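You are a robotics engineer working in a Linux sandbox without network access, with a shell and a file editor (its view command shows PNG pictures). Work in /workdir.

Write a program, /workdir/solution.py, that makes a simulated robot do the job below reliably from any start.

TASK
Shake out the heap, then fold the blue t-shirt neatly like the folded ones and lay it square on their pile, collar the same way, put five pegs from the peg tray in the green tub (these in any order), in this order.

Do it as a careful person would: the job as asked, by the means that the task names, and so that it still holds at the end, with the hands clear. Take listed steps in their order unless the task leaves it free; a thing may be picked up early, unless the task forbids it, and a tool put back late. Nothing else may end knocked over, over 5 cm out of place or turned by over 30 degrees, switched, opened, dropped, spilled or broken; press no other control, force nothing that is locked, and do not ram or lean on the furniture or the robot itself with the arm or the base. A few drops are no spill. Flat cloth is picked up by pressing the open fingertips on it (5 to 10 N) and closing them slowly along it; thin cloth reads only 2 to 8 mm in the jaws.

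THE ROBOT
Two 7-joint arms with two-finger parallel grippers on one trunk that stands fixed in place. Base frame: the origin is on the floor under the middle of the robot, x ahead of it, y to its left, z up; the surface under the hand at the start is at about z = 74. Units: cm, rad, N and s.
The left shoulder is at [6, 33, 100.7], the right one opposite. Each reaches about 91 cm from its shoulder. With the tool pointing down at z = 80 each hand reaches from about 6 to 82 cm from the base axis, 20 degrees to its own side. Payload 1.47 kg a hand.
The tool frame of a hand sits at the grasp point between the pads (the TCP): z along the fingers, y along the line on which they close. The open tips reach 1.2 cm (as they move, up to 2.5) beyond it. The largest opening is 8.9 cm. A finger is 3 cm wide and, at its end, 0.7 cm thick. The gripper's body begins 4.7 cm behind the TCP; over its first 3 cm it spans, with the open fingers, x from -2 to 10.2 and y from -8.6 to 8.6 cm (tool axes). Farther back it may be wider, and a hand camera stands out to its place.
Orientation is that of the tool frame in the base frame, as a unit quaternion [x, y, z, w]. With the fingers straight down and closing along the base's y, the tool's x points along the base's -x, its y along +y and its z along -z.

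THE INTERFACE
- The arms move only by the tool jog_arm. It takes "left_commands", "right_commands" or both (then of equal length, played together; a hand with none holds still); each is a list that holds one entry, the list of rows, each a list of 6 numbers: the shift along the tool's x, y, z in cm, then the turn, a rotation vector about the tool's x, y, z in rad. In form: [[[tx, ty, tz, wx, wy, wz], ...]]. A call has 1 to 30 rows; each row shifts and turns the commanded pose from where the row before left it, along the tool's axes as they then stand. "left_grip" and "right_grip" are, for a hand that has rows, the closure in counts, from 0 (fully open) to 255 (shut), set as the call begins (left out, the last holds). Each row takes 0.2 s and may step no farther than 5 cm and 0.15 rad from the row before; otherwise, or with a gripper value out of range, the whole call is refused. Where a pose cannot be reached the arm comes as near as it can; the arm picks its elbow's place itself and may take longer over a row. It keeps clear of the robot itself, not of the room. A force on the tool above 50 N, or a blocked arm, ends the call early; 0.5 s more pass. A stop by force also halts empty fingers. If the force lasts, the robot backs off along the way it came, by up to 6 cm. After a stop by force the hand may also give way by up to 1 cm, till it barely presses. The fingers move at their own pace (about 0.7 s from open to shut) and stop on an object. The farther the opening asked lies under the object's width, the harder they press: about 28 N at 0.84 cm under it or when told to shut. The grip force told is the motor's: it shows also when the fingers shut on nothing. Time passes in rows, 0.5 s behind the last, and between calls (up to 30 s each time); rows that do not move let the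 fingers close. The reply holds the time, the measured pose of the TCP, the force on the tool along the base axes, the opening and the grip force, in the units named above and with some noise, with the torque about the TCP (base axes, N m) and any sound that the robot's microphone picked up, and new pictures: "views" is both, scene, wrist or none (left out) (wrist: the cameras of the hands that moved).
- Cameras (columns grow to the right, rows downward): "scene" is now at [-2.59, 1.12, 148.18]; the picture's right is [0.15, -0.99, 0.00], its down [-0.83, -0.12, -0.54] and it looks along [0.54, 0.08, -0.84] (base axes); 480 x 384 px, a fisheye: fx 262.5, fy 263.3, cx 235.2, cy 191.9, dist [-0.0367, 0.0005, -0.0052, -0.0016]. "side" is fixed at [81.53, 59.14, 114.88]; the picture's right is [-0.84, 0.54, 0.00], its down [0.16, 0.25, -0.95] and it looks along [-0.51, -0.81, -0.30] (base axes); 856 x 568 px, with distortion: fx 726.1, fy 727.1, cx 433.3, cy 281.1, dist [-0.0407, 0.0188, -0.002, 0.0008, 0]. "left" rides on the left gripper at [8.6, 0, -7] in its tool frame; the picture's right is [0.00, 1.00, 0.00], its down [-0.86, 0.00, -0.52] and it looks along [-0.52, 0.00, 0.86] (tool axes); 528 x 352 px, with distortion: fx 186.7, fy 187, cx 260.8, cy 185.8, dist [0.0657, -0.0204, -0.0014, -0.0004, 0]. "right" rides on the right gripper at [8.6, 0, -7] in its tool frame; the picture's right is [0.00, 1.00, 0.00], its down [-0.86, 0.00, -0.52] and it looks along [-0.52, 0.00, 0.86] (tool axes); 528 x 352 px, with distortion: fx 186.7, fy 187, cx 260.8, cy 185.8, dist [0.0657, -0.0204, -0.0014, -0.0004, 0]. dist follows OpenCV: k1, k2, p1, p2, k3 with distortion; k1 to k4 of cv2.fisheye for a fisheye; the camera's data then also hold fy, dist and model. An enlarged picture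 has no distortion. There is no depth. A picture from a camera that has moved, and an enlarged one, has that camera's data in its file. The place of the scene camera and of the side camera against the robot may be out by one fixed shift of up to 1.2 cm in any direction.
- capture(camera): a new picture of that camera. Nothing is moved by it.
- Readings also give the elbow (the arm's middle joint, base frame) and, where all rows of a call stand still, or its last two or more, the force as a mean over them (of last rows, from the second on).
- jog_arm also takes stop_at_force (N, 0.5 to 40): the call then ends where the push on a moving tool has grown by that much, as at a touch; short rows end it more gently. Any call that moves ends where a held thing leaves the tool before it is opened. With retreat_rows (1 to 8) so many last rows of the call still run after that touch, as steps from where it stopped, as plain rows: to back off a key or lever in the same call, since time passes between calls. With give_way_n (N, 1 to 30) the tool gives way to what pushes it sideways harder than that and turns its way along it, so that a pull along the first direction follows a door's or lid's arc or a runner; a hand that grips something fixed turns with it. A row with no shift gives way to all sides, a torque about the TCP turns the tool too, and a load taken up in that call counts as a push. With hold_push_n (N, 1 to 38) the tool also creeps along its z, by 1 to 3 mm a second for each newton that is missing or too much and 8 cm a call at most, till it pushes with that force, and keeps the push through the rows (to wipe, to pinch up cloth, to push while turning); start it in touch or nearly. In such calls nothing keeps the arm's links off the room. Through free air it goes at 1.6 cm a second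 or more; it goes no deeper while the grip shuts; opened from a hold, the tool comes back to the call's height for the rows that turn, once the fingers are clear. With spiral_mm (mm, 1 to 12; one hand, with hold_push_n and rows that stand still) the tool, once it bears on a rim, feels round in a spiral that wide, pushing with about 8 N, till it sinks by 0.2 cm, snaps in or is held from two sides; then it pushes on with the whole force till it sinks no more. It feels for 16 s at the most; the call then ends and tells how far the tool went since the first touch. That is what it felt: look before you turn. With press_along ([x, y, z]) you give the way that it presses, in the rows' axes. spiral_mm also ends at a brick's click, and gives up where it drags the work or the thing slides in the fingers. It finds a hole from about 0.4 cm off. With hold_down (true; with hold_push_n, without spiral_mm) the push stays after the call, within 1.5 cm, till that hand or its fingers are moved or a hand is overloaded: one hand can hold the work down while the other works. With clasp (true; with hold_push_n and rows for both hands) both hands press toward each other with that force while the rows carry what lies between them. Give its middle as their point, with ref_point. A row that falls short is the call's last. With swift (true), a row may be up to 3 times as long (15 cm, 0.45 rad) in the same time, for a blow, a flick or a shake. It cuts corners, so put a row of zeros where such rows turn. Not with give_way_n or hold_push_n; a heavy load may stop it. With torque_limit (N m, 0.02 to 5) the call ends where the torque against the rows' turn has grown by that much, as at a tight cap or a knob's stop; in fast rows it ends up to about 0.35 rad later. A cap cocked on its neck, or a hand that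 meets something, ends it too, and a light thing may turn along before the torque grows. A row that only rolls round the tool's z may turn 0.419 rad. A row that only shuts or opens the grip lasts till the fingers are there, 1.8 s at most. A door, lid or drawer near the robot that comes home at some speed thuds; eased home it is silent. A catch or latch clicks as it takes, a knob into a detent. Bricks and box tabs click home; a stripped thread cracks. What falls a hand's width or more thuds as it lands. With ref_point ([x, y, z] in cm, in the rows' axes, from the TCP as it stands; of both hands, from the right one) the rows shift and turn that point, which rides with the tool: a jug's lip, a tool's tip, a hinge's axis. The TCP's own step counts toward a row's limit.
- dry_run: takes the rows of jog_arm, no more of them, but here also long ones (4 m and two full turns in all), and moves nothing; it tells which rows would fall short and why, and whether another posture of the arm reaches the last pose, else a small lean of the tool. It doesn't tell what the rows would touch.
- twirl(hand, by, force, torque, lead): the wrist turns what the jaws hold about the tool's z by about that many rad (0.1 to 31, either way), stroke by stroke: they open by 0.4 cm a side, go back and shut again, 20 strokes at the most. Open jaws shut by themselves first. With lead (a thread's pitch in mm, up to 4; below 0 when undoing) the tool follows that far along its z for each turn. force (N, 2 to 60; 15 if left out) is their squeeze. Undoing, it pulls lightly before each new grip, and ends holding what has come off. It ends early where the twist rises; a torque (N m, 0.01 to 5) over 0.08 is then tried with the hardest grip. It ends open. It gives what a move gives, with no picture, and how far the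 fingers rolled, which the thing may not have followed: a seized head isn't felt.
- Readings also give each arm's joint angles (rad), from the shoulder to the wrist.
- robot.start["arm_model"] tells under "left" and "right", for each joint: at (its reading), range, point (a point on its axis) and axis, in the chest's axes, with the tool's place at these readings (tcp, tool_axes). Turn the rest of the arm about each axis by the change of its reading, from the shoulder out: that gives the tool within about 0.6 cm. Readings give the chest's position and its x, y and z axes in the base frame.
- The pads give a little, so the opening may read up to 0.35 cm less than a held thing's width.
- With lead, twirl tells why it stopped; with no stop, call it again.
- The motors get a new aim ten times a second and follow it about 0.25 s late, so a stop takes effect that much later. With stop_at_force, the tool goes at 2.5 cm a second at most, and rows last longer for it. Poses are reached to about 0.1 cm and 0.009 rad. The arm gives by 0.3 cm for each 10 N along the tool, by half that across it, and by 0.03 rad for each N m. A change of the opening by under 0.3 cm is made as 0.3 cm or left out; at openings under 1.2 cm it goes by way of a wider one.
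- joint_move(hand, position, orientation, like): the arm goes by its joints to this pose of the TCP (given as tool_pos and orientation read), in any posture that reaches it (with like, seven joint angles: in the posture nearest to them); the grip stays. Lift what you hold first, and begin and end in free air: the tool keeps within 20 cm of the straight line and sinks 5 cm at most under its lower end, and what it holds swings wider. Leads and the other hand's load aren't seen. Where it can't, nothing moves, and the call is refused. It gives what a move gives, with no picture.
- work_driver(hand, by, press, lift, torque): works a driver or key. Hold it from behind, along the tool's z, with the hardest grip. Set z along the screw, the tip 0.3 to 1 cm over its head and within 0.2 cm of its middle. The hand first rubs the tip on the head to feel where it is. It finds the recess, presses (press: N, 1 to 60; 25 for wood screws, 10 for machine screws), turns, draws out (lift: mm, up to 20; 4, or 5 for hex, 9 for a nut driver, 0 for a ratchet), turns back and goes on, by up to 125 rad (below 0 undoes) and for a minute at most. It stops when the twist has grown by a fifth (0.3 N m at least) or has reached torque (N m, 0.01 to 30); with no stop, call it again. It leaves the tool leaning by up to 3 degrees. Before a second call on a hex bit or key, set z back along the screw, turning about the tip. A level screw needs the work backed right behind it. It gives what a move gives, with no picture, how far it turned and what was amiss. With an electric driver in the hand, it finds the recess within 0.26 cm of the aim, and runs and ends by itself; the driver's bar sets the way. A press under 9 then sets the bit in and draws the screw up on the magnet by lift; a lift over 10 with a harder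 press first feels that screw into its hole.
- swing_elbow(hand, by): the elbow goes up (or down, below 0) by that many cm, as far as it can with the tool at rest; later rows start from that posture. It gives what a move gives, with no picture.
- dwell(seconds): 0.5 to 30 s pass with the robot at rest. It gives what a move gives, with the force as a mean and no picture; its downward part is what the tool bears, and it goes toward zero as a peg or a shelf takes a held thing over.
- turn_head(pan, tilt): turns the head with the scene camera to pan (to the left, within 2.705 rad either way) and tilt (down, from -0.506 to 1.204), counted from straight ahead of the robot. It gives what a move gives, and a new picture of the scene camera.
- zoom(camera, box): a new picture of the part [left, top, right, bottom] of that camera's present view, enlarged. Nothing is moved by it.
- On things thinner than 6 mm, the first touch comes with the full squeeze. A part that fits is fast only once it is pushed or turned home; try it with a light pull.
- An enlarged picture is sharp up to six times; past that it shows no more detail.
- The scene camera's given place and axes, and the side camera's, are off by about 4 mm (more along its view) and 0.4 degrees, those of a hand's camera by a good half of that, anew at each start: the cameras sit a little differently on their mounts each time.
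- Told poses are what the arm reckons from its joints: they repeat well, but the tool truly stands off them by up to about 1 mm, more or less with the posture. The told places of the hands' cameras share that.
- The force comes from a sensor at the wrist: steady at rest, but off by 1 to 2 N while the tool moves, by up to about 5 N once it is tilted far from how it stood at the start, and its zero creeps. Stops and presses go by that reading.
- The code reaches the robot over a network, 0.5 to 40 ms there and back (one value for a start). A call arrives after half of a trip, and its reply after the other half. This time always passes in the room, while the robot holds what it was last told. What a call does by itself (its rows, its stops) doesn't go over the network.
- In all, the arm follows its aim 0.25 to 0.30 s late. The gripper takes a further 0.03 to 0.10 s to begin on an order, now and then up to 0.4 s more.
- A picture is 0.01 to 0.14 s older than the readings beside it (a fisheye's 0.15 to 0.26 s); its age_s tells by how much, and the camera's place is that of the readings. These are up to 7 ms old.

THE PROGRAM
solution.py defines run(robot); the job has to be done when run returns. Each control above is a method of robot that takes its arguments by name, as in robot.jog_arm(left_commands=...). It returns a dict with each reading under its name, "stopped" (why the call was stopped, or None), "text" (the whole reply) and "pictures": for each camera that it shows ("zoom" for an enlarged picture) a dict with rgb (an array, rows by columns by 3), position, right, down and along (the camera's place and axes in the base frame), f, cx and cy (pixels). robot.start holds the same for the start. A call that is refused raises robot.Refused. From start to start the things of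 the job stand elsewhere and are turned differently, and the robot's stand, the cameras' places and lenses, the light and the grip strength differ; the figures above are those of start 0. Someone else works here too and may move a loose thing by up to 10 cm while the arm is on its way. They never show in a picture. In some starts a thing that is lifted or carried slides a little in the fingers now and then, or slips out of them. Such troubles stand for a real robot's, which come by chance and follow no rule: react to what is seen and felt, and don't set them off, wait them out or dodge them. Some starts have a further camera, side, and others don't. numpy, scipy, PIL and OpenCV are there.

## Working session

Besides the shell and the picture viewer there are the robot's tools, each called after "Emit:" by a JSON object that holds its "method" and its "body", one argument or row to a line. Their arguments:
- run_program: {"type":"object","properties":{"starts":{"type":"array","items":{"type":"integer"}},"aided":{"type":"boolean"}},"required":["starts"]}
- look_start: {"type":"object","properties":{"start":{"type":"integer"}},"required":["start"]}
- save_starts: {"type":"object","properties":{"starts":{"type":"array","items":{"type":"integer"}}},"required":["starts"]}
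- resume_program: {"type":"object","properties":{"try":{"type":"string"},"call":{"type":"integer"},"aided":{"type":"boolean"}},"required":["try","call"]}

Start 0 reads:
clock: 0.0
left_tool_pos: [46.21, -2.82, 107.98]
left_orientation: [0.0, 1.0, 0.0, 0.0]
left_force: [0.0, 0.0, 0.0]
left_wrist_torque: [0.0, 0.0, 0.0]
left_opening: 8.87
left_grasp_force: 0.0
left_joint angles: [0.559, 0.218, 0.199, 1.45, -0.044, 1.477, -2.384]
left_elbow: [15.09, 26.09, 128.19]
right_tool_pos: [38.7, -39.38, 110.88]
right_orientation: [-0.001, 1.0, 0.0, 0.001]
right_force: [0.0, 0.0, 0.0]
right_wrist_torque: [0.0, 0.0, 0.0]
right_opening: 8.87
right_grasp_force: 0.0
right_joint angles: [-1.072, -0.627, 0.595, 2.072, 0.337, 1.607, 2.583]
right_elbow: [1.99, -19.61, 126.99]
chest position: [-0.01, 0.01, 100.72]
chest axes: [[1.0, 0.0, 0.0], [0.0, 1.0, 0.0], [0.0, 0.0, 1.0]]
head pan, tilt: [0.147, 0.998]
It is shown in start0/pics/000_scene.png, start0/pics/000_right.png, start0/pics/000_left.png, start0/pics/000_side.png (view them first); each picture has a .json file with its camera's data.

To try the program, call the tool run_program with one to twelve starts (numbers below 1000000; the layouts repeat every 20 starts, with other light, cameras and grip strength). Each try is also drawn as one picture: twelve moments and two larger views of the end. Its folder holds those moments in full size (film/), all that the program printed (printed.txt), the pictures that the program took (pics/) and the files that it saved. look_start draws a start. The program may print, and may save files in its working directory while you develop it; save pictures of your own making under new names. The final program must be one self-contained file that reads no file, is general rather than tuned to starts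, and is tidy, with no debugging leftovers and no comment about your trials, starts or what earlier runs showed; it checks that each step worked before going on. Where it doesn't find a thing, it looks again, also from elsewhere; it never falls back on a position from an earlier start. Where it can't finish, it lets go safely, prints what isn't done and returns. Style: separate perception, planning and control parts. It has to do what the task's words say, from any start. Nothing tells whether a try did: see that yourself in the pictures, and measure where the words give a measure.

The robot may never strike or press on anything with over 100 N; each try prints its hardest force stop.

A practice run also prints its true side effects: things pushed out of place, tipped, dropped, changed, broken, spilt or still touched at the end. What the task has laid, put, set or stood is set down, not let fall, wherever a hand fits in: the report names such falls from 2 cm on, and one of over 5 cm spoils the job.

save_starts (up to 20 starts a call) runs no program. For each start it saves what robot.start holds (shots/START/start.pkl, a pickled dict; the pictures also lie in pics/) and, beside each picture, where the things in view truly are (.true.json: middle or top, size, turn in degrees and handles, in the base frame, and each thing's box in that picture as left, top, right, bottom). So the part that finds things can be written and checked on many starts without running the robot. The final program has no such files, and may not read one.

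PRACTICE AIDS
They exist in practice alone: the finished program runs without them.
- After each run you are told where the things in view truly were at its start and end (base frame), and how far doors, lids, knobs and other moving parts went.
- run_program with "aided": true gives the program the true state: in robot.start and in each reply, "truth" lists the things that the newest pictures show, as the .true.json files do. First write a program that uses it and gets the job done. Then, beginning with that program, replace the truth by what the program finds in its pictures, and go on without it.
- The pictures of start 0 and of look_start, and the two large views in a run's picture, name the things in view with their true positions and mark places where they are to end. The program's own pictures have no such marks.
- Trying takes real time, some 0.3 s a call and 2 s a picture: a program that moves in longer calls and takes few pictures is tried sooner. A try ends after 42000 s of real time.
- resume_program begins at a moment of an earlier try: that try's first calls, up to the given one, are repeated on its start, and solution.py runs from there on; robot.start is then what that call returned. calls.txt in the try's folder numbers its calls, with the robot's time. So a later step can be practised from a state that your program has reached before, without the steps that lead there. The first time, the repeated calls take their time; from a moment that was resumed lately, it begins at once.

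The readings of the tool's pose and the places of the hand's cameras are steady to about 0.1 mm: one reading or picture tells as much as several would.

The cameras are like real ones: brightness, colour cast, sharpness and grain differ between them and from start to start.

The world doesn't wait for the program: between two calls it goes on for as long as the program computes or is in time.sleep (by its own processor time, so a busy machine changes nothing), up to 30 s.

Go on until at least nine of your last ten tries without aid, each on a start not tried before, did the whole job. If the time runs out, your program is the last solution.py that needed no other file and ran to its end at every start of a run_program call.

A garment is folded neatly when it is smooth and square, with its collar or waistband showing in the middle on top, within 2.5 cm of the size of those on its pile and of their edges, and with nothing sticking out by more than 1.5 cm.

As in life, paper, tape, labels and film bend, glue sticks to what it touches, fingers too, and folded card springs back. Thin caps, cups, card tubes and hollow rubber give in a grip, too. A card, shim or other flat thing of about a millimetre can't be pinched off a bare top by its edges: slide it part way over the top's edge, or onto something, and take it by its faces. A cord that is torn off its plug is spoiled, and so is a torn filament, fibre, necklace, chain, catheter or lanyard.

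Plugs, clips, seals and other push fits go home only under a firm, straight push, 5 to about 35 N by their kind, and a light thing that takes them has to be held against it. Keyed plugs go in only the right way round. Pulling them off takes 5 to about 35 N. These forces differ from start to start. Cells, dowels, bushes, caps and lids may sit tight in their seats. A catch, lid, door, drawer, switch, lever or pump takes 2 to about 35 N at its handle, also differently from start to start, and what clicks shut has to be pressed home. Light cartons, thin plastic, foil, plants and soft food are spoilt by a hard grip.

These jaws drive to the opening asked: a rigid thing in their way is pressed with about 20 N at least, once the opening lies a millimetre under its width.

```bash
cd /workdir; ls -laR . | head -50; cat start0/pics/*.json; nproc; free -g; python3 -c "import numpy, scipy, cv2, PIL, sys; print(numpy.__version__, scipy.__version__, cv2.__version__, PIL.__version__, sys.version)"
```

```text
.:
total 16
drwxr-xr-x  4 agent agent 4096 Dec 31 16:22 .
drwxr-xr-x 22 root  root  4096 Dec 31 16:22 ..
drwxr-xr-x  2 agent agent 4096 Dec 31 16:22 pics
drwxr-xr-x  3 agent agent 4096 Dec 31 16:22 start0

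./pics:
total 8
drwxr-xr-x 2 agent agent 4096 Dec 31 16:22 .
drwxr-xr-x 4 agent agent 4096 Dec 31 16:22 ..

./start0:
total 12
drwxr-xr-x 3 agent agent 4096 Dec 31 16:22 .
drwxr-xr-x 4 agent agent 4096 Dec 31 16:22 ..
drwxr-xr-x 2 agent agent 4096 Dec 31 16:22 pics

./start0/pics:
total 1424
drwxr-xr-x 2 agent agent   4096 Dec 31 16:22 .
drwxr-xr-x 3 agent agent   4096 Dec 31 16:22 ..
-rw-r--r-- 1 agent agent    273 Jan  1  1970 000_left.json
-rw-r--r-- 1 agent agent 237296 Jan  1  1970 000_left.png
-rw-r--r-- 1 agent agent    273 Jan  1  1970 000_right.json
-rw-r--r-- 1 agent agent 269978 Jan  1  1970 000_right.png
-rw-r--r-- 1 agent agent    273 Jan  1  1970 000_scene.json
-rw-r--r-- 1 agent agent 236713 Jan  1  1970 000_scene.png
-rw-r--r-- 1 agent agent    274 Jan  1  1970 000_side.json
-rw-r--r-- 1 agent agent 684629 Jan  1  1970 000_side.png
{"position": [37.63, -2.81, 114.96], "right": [-0.0014, 1.0, 0.0006], "down": [0.8549, 0.0009, 0.5189], "along": [0.5189, 0.0012, -0.8549], "f": 186.7, "cx": 260.8, "cy": 185.8, "fy": 187.0, "dist": [0.0657, -0.0204, -0.0014, -0.0004, 0], "model": "radial", "age_s": 0.022}{"position": [30.04, -39.27, 117.97], "right": [-0.0025, 1.0, 0.0007], "down": [0.8543, 0.0018, 0.5197], "along": [0.5197, 0.002, -0.8543], "f": 186.7, "cx": 260.8, "cy": 185.8, "fy": 187.0, "dist": [0.0657, -0.0204, -0.0014, -0.0004, 0], "model": "radial", "age_s": 0.024}{"position": [-2.59, 1.12, 148.18], "right": [0.1457, -0.9893, 0.0], "down": [-0.8317, -0.1225, -0.5416], "along": [0.5359, 0.0789, -0.8406], "f": 262.5, "cx": 235.2, "cy": 191.9, "fy": 263.3, "dist": [-0.0367, 0.0005, -0.0052, -0.0016], "model": "fisheye", "age_s": 0.207}{"position": [81.53, 59.14, 114.88], "right": [-0.8439, 0.5365, 0.0], "down": [0.1607, 0.2528, -0.9541], "along": [-0.5118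, -0.8052, -0.2995], "f": 726.1, "cx": 433.3, "cy": 281.1, "fy": 727.1, "dist": [-0.0407, 0.0188, -0.002, 0.0008, 0], "model": "radial", "age_s": 0.035}2
               total        used        free      shared  buff/cache   available
Mem:               3           0           3           0           0           3
Swap:              0           0           0
2.3.5 1.16.1 4.12.0 12.3.0 3.13.15 (main, Aug  5 2026, 12:25:43) [GCC 15.3.0]
```

View /workdir/start0/pics/000_scene.png

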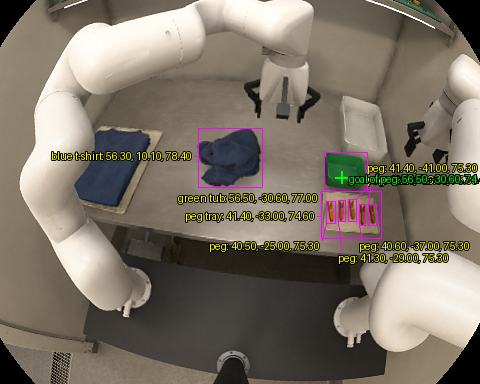

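View /workdir/start0/pics/000_side.png

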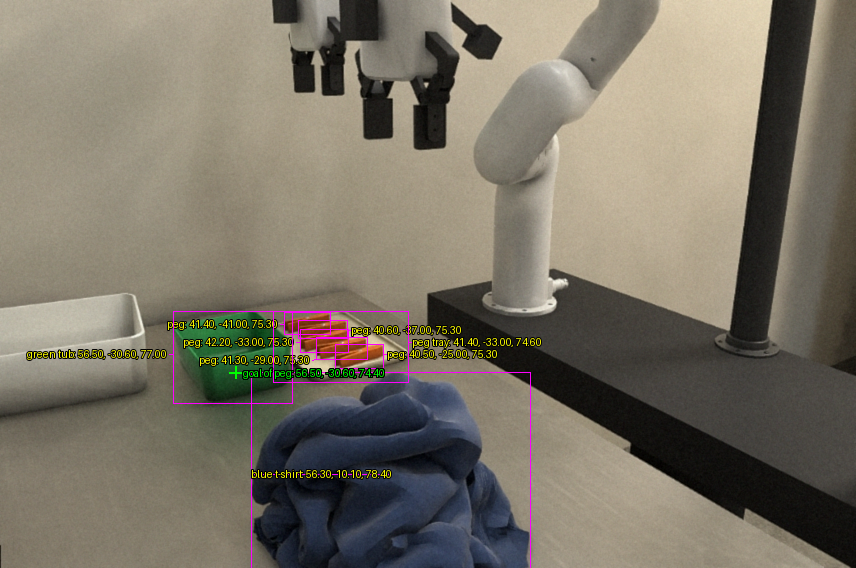

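View /workdir/start0/pics/000_left.png

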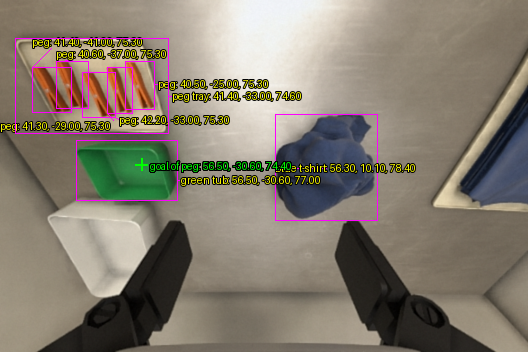

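View /workdir/start0/pics/000_right.png

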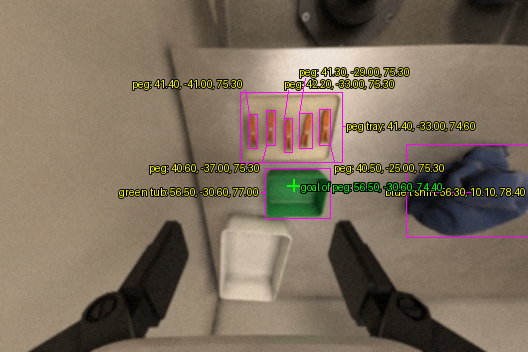

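Emit:
{"method": "save_starts", "body": {
  "starts": [0,1,2,3,4,5,6,7,8,9,10,11,12,13,14,15,16,17,18,19]
}}

```text
shots/0: start.pkl, pics/000_scene.true.json, pics/000_right.true.json, pics/000_left.true.json, pics/000_side.true.json
shots/1: start.pkl, pics/000_scene.true.json, pics/000_right.true.json, pics/000_left.true.json, pics/000_side.true.json
shots/2: start.pkl, pics/000_scene.true.json, pics/000_right.true.json, pics/000_left.true.json, pics/000_side.true.json
shots/3: start.pkl, pics/000_scene.true.json, pics/000_right.true.json, pics/000_left.true.json, pics/000_side.true.json
shots/4: start.pkl, pics/000_scene.true.json, pics/000_right.true.json, pics/000_left.true.json, pics/000_side.true.json
shots/5: start.pkl, pics/000_scene.true.json, pics/000_right.true.json, pics/000_left.true.json, pics/000_side.true.json
shots/6: start.pkl, pics/000_scene.true.json, pics/000_right.true.json, pics/000_left.true.json, pics/000_side.true.json
shots/7: start.pkl, pics/000_scene.true.json, pics/000_right.true.json, pics/000_left.true.json, pics/000_side.true.json
shots/8: start.pkl, pics/000_scene.true.json, pics/000_right.true.json, pics/000_left.true.json, pics/000_side.true.json
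shots/9: start.pkl, pics/000_scene.true.json, pics/000_right.true.json, pics/000_left.true.json, pics/000_side.true.json
shots/10: start.pkl, pics/000_scene.true.json, pics/000_right.true.json, pics/000_left.true.json, pics/000_side.true.json
shots/11: start.pkl, pics/000_scene.true.json, pics/000_right.true.json, pics/000_left.true.json, pics/000_side.true.json
shots/12: start.pkl, pics/000_scene.true.json, pics/000_right.true.json, pics/000_left.true.json, pics/000_side.true.json
shots/13: start.pkl, pics/000_scene.true.json, pics/000_right.true.json, pics/000_left.true.json, pics/000_side.true.json
shots/14: start.pkl, pics/000_scene.true.json, pics/000_right.true.json, pics/000_left.true.json, pics/000_side.true.json
shots/15: start.pkl, pics/000_scene.true.json, pics/000_right.true.json, pics/000_left.true.json, pics/000_side.true.json
shots/16: start.pkl, pics/000_scene.true.json, pics/000_right.true.json, pics/000_left.true.json, pics/000_side.true.json
shots/17: start.pkl, pics/000_scene.true.json, pics/000_right.true.json, pics/000_left.true.json, pics/000_side.true.json
shots/18: start.pkl, pics/000_scene.true.json, pics/000_right.true.json, pics/000_left.true.json, pics/000_side.true.json
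shots/19: start.pkl, pics/000_scene.true.json, pics/000_right.true.json, pics/000_left.true.json, pics/000_side.true.json
```

Emit:
{"method": "look_start", "body": {
  "start": 1
}}

```text
clock: 0.0
left_tool_pos: [46.11, -3.94, 101.54]
left_orientation: [0.0, 1.0, 0.0, 0.0]
left_force: [0.0, 0.0, 0.0]
left_wrist_torque: [0.0, 0.0, 0.0]
left_opening: 8.88
left_grasp_force: 0.0
left_joint angles: [0.634, 0.234, 0.127, 1.611, -0.031, 1.299, -2.375]
left_elbow: [15.19, 25.41, 128.0]
right_tool_pos: [34.16, -41.07, 111.0]
right_orientation: [-0.001, 1.0, 0.0, 0.0]
right_force: [0.0, 0.0, 0.0]
right_wrist_torque: [0.0, 0.0, 0.0]
right_opening: 8.88
right_grasp_force: 0.0
right_joint angles: [-1.093, -0.747, 0.499, 2.159, 0.333, 1.66, 2.461]
right_elbow: [0.61, -17.2, 125.3]
chest position: [-0.01, 0.01, 100.71]
chest axes: [[1.0, 0.0004, 0.0], [-0.0004, 1.0, 0.0], [0.0, 0.0, 1.0]]
head pan, tilt: [-0.408, 0.84]
pictures: runs/002_start1/pics/000_scene.png, runs/002_start1/pics/000_right.png, runs/002_start1/pics/000_left.png, runs/002_start1/pics/000_side.png
```

```bash
cd /workdir; ls shots/0 shots/0/pics; cat shots/0/pics/000_scene.true.json; echo; python3 -c "
import pickle
d=pickle.load(open('shots/0/start.pkl','rb'))
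for k,v in d.items():
    if k=='pictures':
        for c,p in v.items(): print(c,{a:(b if a!='rgb' else b.shape) for a,b in p.items()})
    else: print(k,':',v)
"
mkdir -p tmp; python3 -c "
import pickle,numpy as np,cv2
ims=[]
for s in range(20):
    d=pickle.load(open(f'shots/{s}/start.pkl','rb'))
    im=d['pictures']['scene']['rgb'][:,:,::-1].copy()
    cv2.putText(im,str(s),(5,25),0,0.9,(0,255,255),2)
    ims.append(im)
for k in range(2):
    g=ims[k*10:k*10+10]+[np.zeros_like(ims[0])]*2
    cv2.imwrite(f'tmp/all{k}.png',np.vstack([np.hstack(g[i*4:i*4+4]) for i in range(3)]))
"
```

```text
shots/0:
pics
start.pkl

shots/0/pics:
000_left.json
000_left.png
000_left.true.json
000_right.json
000_right.png
000_right.true.json
000_scene.json
000_scene.png
000_scene.true.json
000_side.json
000_side.png
000_side.true.json
{"time_s": 0.0, "things": [{"name": "blue t-shirt", "centre": [56.3, 10.1, 78.4], "corners": [[45.4, 17.3, 75.0], [50.0, 2.6, 80.1], [65.4, 3.0, 74.3], [62.8, 24.7, 74.7]], "top_z": 88.4, "own_corners": [[65.8, 11.0, 74.5], [55.3, 8.3, 74.2], [64.3, 22.8, 75.1], [63.3, 4.2, 74.1]], "lies_open": 0.12, "neck": [45.4, 13.3, 74.5], "box": [198, 128, 262, 187]}, {"name": "peg", "centre": [40.6, -37.0, 75.3], "size": [1.7, 7.2, 1.6], "yaw": -94.0, "tilt": 0, "foot_top_z": [74.5, 76.1], "box": [359, 204, 365, 225]}, {"name": "tub", "top": [56.5, -30.6, 74.4], "size": [13.4, 10.4], "yaw": -90.0}, {"name": "peg", "centre": [40.5, -25.0, 75.3], "size": [1.7, 7.2, 1.6], "yaw": -84.0, "tilt": 0, "foot_top_z": [74.5, 76.1], "box": [326, 201, 335, 223]}, {"name": "peg", "centre": [42.2, -33.0, 75.3], "size": [1.7, 7.2, 1.6], "yaw": -86.0, "tilt": 0, "foot_top_z": [74.5, 76.1], "box": [348, 199, 356, 221]}, {"name": "peg", "centre": [41.3, -29.0, 75.3], "size": [1.7, 7.2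, 1.6], "yaw": -93.0, "tilt": 0, "foot_top_z": [74.5, 76.1], "box": [338, 200, 345, 221]}, {"name": "peg", "centre": [41.4, -41.0, 75.3], "size": [1.7, 7.2, 1.6], "yaw": -87.0, "tilt": 0, "foot_top_z": [74.5, 76.1], "box": [368, 204, 376, 225]}, {"name": "peg tray", "centre": [41.4, -33.0, 74.6], "size": [21.0, 15.0, 1.2], "yaw": -89.0, "tilt": 0, "foot_top_z": [74.0, 75.2], "box": [321, 191, 381, 238]}, {"name": "green tub", "centre": [56.5, -30.6, 77.0], "size": [15.0, 12.0, 6.0], "yaw": -90.0, "tilt": 0, "foot_top_z": [74.0, 80.0], "box": [324, 152, 367, 191]}]}
stopped : None
text : clock: 0.0
left_tool_pos: [46.21, -2.82, 107.98]
left_orientation: [0.0, 1.0, 0.0, 0.0]
left_force: [0.0, 0.0, 0.0]
left_wrist_torque: [0.0, 0.0, 0.0]
left_opening: 8.87
left_grasp_force: 0.0
left_joint angles: [0.559, 0.218, 0.199, 1.45, -0.044, 1.477, -2.384]
left_elbow: [15.09, 26.09, 128.19]
right_tool_pos: [38.7, -39.38, 110.88]
right_orientation: [-0.001, 1.0, 0.0, 0.001]
right_force: [0.0, 0.0, 0.0]
right_wrist_torque: [0.0, 0.0, 0.0]
right_opening: 8.87
right_grasp_force: 0.0
right_joint angles: [-1.072, -0.627, 0.595, 2.072, 0.337, 1.607, 2.583]
right_elbow: [1.99, -19.61, 126.99]
chest position: [-0.01, 0.01, 100.72]
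chest axes: [[1.0, 0.0, 0.0], [0.0, 1.0, 0.0], [0.0, 0.0, 1.0]]
head pan, tilt: [0.147, 0.998]
clock : 0.0
left_tool_pos : [46.21, -2.82, 107.98]
left_orientation : [0.0, 1.0, 0.0, 0.0]
left_force : [0.0, 0.0, 0.0]
left_wrist_torque : [0.0, 0.0, 0.0]
left_opening : 8.87
left_grasp_force : 0.0
left_joint angles : [0.559, 0.218, 0.199, 1.45, -0.044, 1.477, -2.384]
left_elbow : [15.09, 26.09, 128.19]
right_tool_pos : [38.7, -39.38, 110.88]
right_orientation : [-0.001, 1.0, 0.0, 0.001]
right_force : [0.0, 0.0, 0.0]
right_wrist_torque : [0.0, 0.0, 0.0]
right_opening : 8.87
right_grasp_force : 0.0
right_joint angles : [-1.072, -0.627, 0.595, 2.072, 0.337, 1.607, 2.583]
right_elbow : [1.99, -19.61, 126.99]
chest position : [-0.01, 0.01, 100.72]
chest axes : [[1.0, 0.0, 0.0], [0.0, 1.0, 0.0], [0.0, 0.0, 1.0]]
head pan, tilt : [0.147, 0.998]
scene {'position': array([ -2.59,   1.12, 148.18]), 'right': array([ 0.1457, -0.9893,  0.    ]), 'down': array([-0.8317, -0.1225, -0.5416]), 'along': array([ 0.5359,  0.0789, -0.8406]), 'f': 262.5, 'cx': 235.2, 'cy': 191.9, 'fy': 263.3, 'dist': array([-0.0367,  0.0005, -0.0052, -0.0016]), 'model': 'fisheye', 'age_s': 0.207, 'rgb': (384, 480, 3)}
right {'position': array([ 30.04, -39.27, 117.97]), 'right': array([-2.5e-03,  1.0e+00,  7.0e-04]), 'down': array([0.8543, 0.0018, 0.5197]), 'along': array([ 0.5197,  0.002 , -0.8543]), 'f': 186.7, 'cx': 260.8, 'cy': 185.8, 'fy': 187.0, 'dist': array([ 0.0657, -0.0204, -0.0014, -0.0004,  0.    ]), 'model': 'radial', 'age_s': 0.024, 'rgb': (352, 528, 3)}
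left {'position': array([ 37.63,  -2.81, 114.96]), 'right': array([-1.4e-03,  1.0e+00,  6.0e-04]), 'down': array([0.8549, 0.0009, 0.5189]), 'along': array([ 0.5189,  0.0012, -0.8549]), 'f': 186.7, 'cx': 260.8, 'cy': 185.8, 'fy': 187.0, 'dist': array([ 0.0657, -0.0204, -0.0014, -0.0004,  0.    ]), 'model': 'radial', 'age_s': 0.022, 'rgb': (352, 528, 3)}
side {'position': array([ 81.53,  59.14, 114.88]), 'right': array([-0.8439,  0.5365,  0.    ]), 'down': array([ 0.1607,  0.2528, -0.9541]), 'along': array([-0.5118, -0.8052, -0.2995]), 'f': 726.1, 'cx': 433.3, 'cy': 281.1, 'fy': 727.1, 'dist': array([-0.0407,  0.0188, -0.002 ,  0.0008,  0.    ]), 'model': 'radial', 'age_s': 0.035, 'rgb': (568, 856, 3)}
arm_model : {'left': {'at': [0.55885, 0.21904, 0.19844, 1.45037, -0.04294, 1.4762, -2.38482], 'range': [[-3.05433, 3.05433], [-2.02458, 2.05949], [-3.05433, 3.05433], [-0.05236, 3.15905], [-3.05433, 3.05433], [-1.65806, 3.10669], [-3.05433, 3.05433]], 'point': [[6.0, 33.0, 0.0], [6.0, 33.0, 0.0], [11.4, 29.62, 28.6], [15.11, 26.08, 27.48], [40.66, 2.42, 31.96], [40.66, 2.42, 31.96], [46.19, -2.8, 22.26]], 'axis': [[0.0, 0.0, -1.0], [0.5302, 0.8479, 0.0], [-0.1842, 0.1152, -0.9761], [0.683, 0.7292, -0.0428], [-0.7239, 0.6835, 0.0942], [0.6865, 0.7271, -0.0001], [-0.0001, 0.0002, 1.0]], 'slides': [False, False, False, False, False, False, False], 'tcp': [46.19, -2.81, 7.28], 'tool_axes': [[-1.0, 0.0, -0.0001], [0.0, 1.0, -0.0003], [0.0001, -0.0002, -1.0]]}, 'right': {'at': [-1.07163, -0.6271, 0.59533, 2.07205, 0.33632, 1.60692, 2.58344], 'range': [[-3.05433, 3.05433], [-2.02458, 2.05949], [-3.05433, 3.05433], [-0.05236, 3.15905], [-3.05433, 3.05433], [-1.65806, 3.10669], [-3.05433, 3.05433]], 'point': [[6.0, -33.0, 0.0], [6.0, -33.0, 0.0], [-2.23, -17.9, 23.72], [2.04, -19.58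, 26.28], [32.21, -35.37, 34.86], [32.21, -35.37, 34.86], [38.67, -39.39, 25.16]], 'axis': [[0.0, 0.0, 1.0], [0.8779, 0.4788, 0.0], [-0.281, 0.5152, 0.8097], [0.5095, 0.795, -0.3291], [0.8482, -0.5283, 0.0371], [0.5286, 0.8488, 0.0007], [0.0012, 0.0001, -1.0]], 'slides': [False, False, False, False, False, False, False], 'tcp': [38.69, -39.38, 10.18], 'tool_axes': [[-1.0, -0.0011, -0.0012], [-0.0011, 1.0, 0.0001], [0.0012, 0.0001, -1.0]]}}
```

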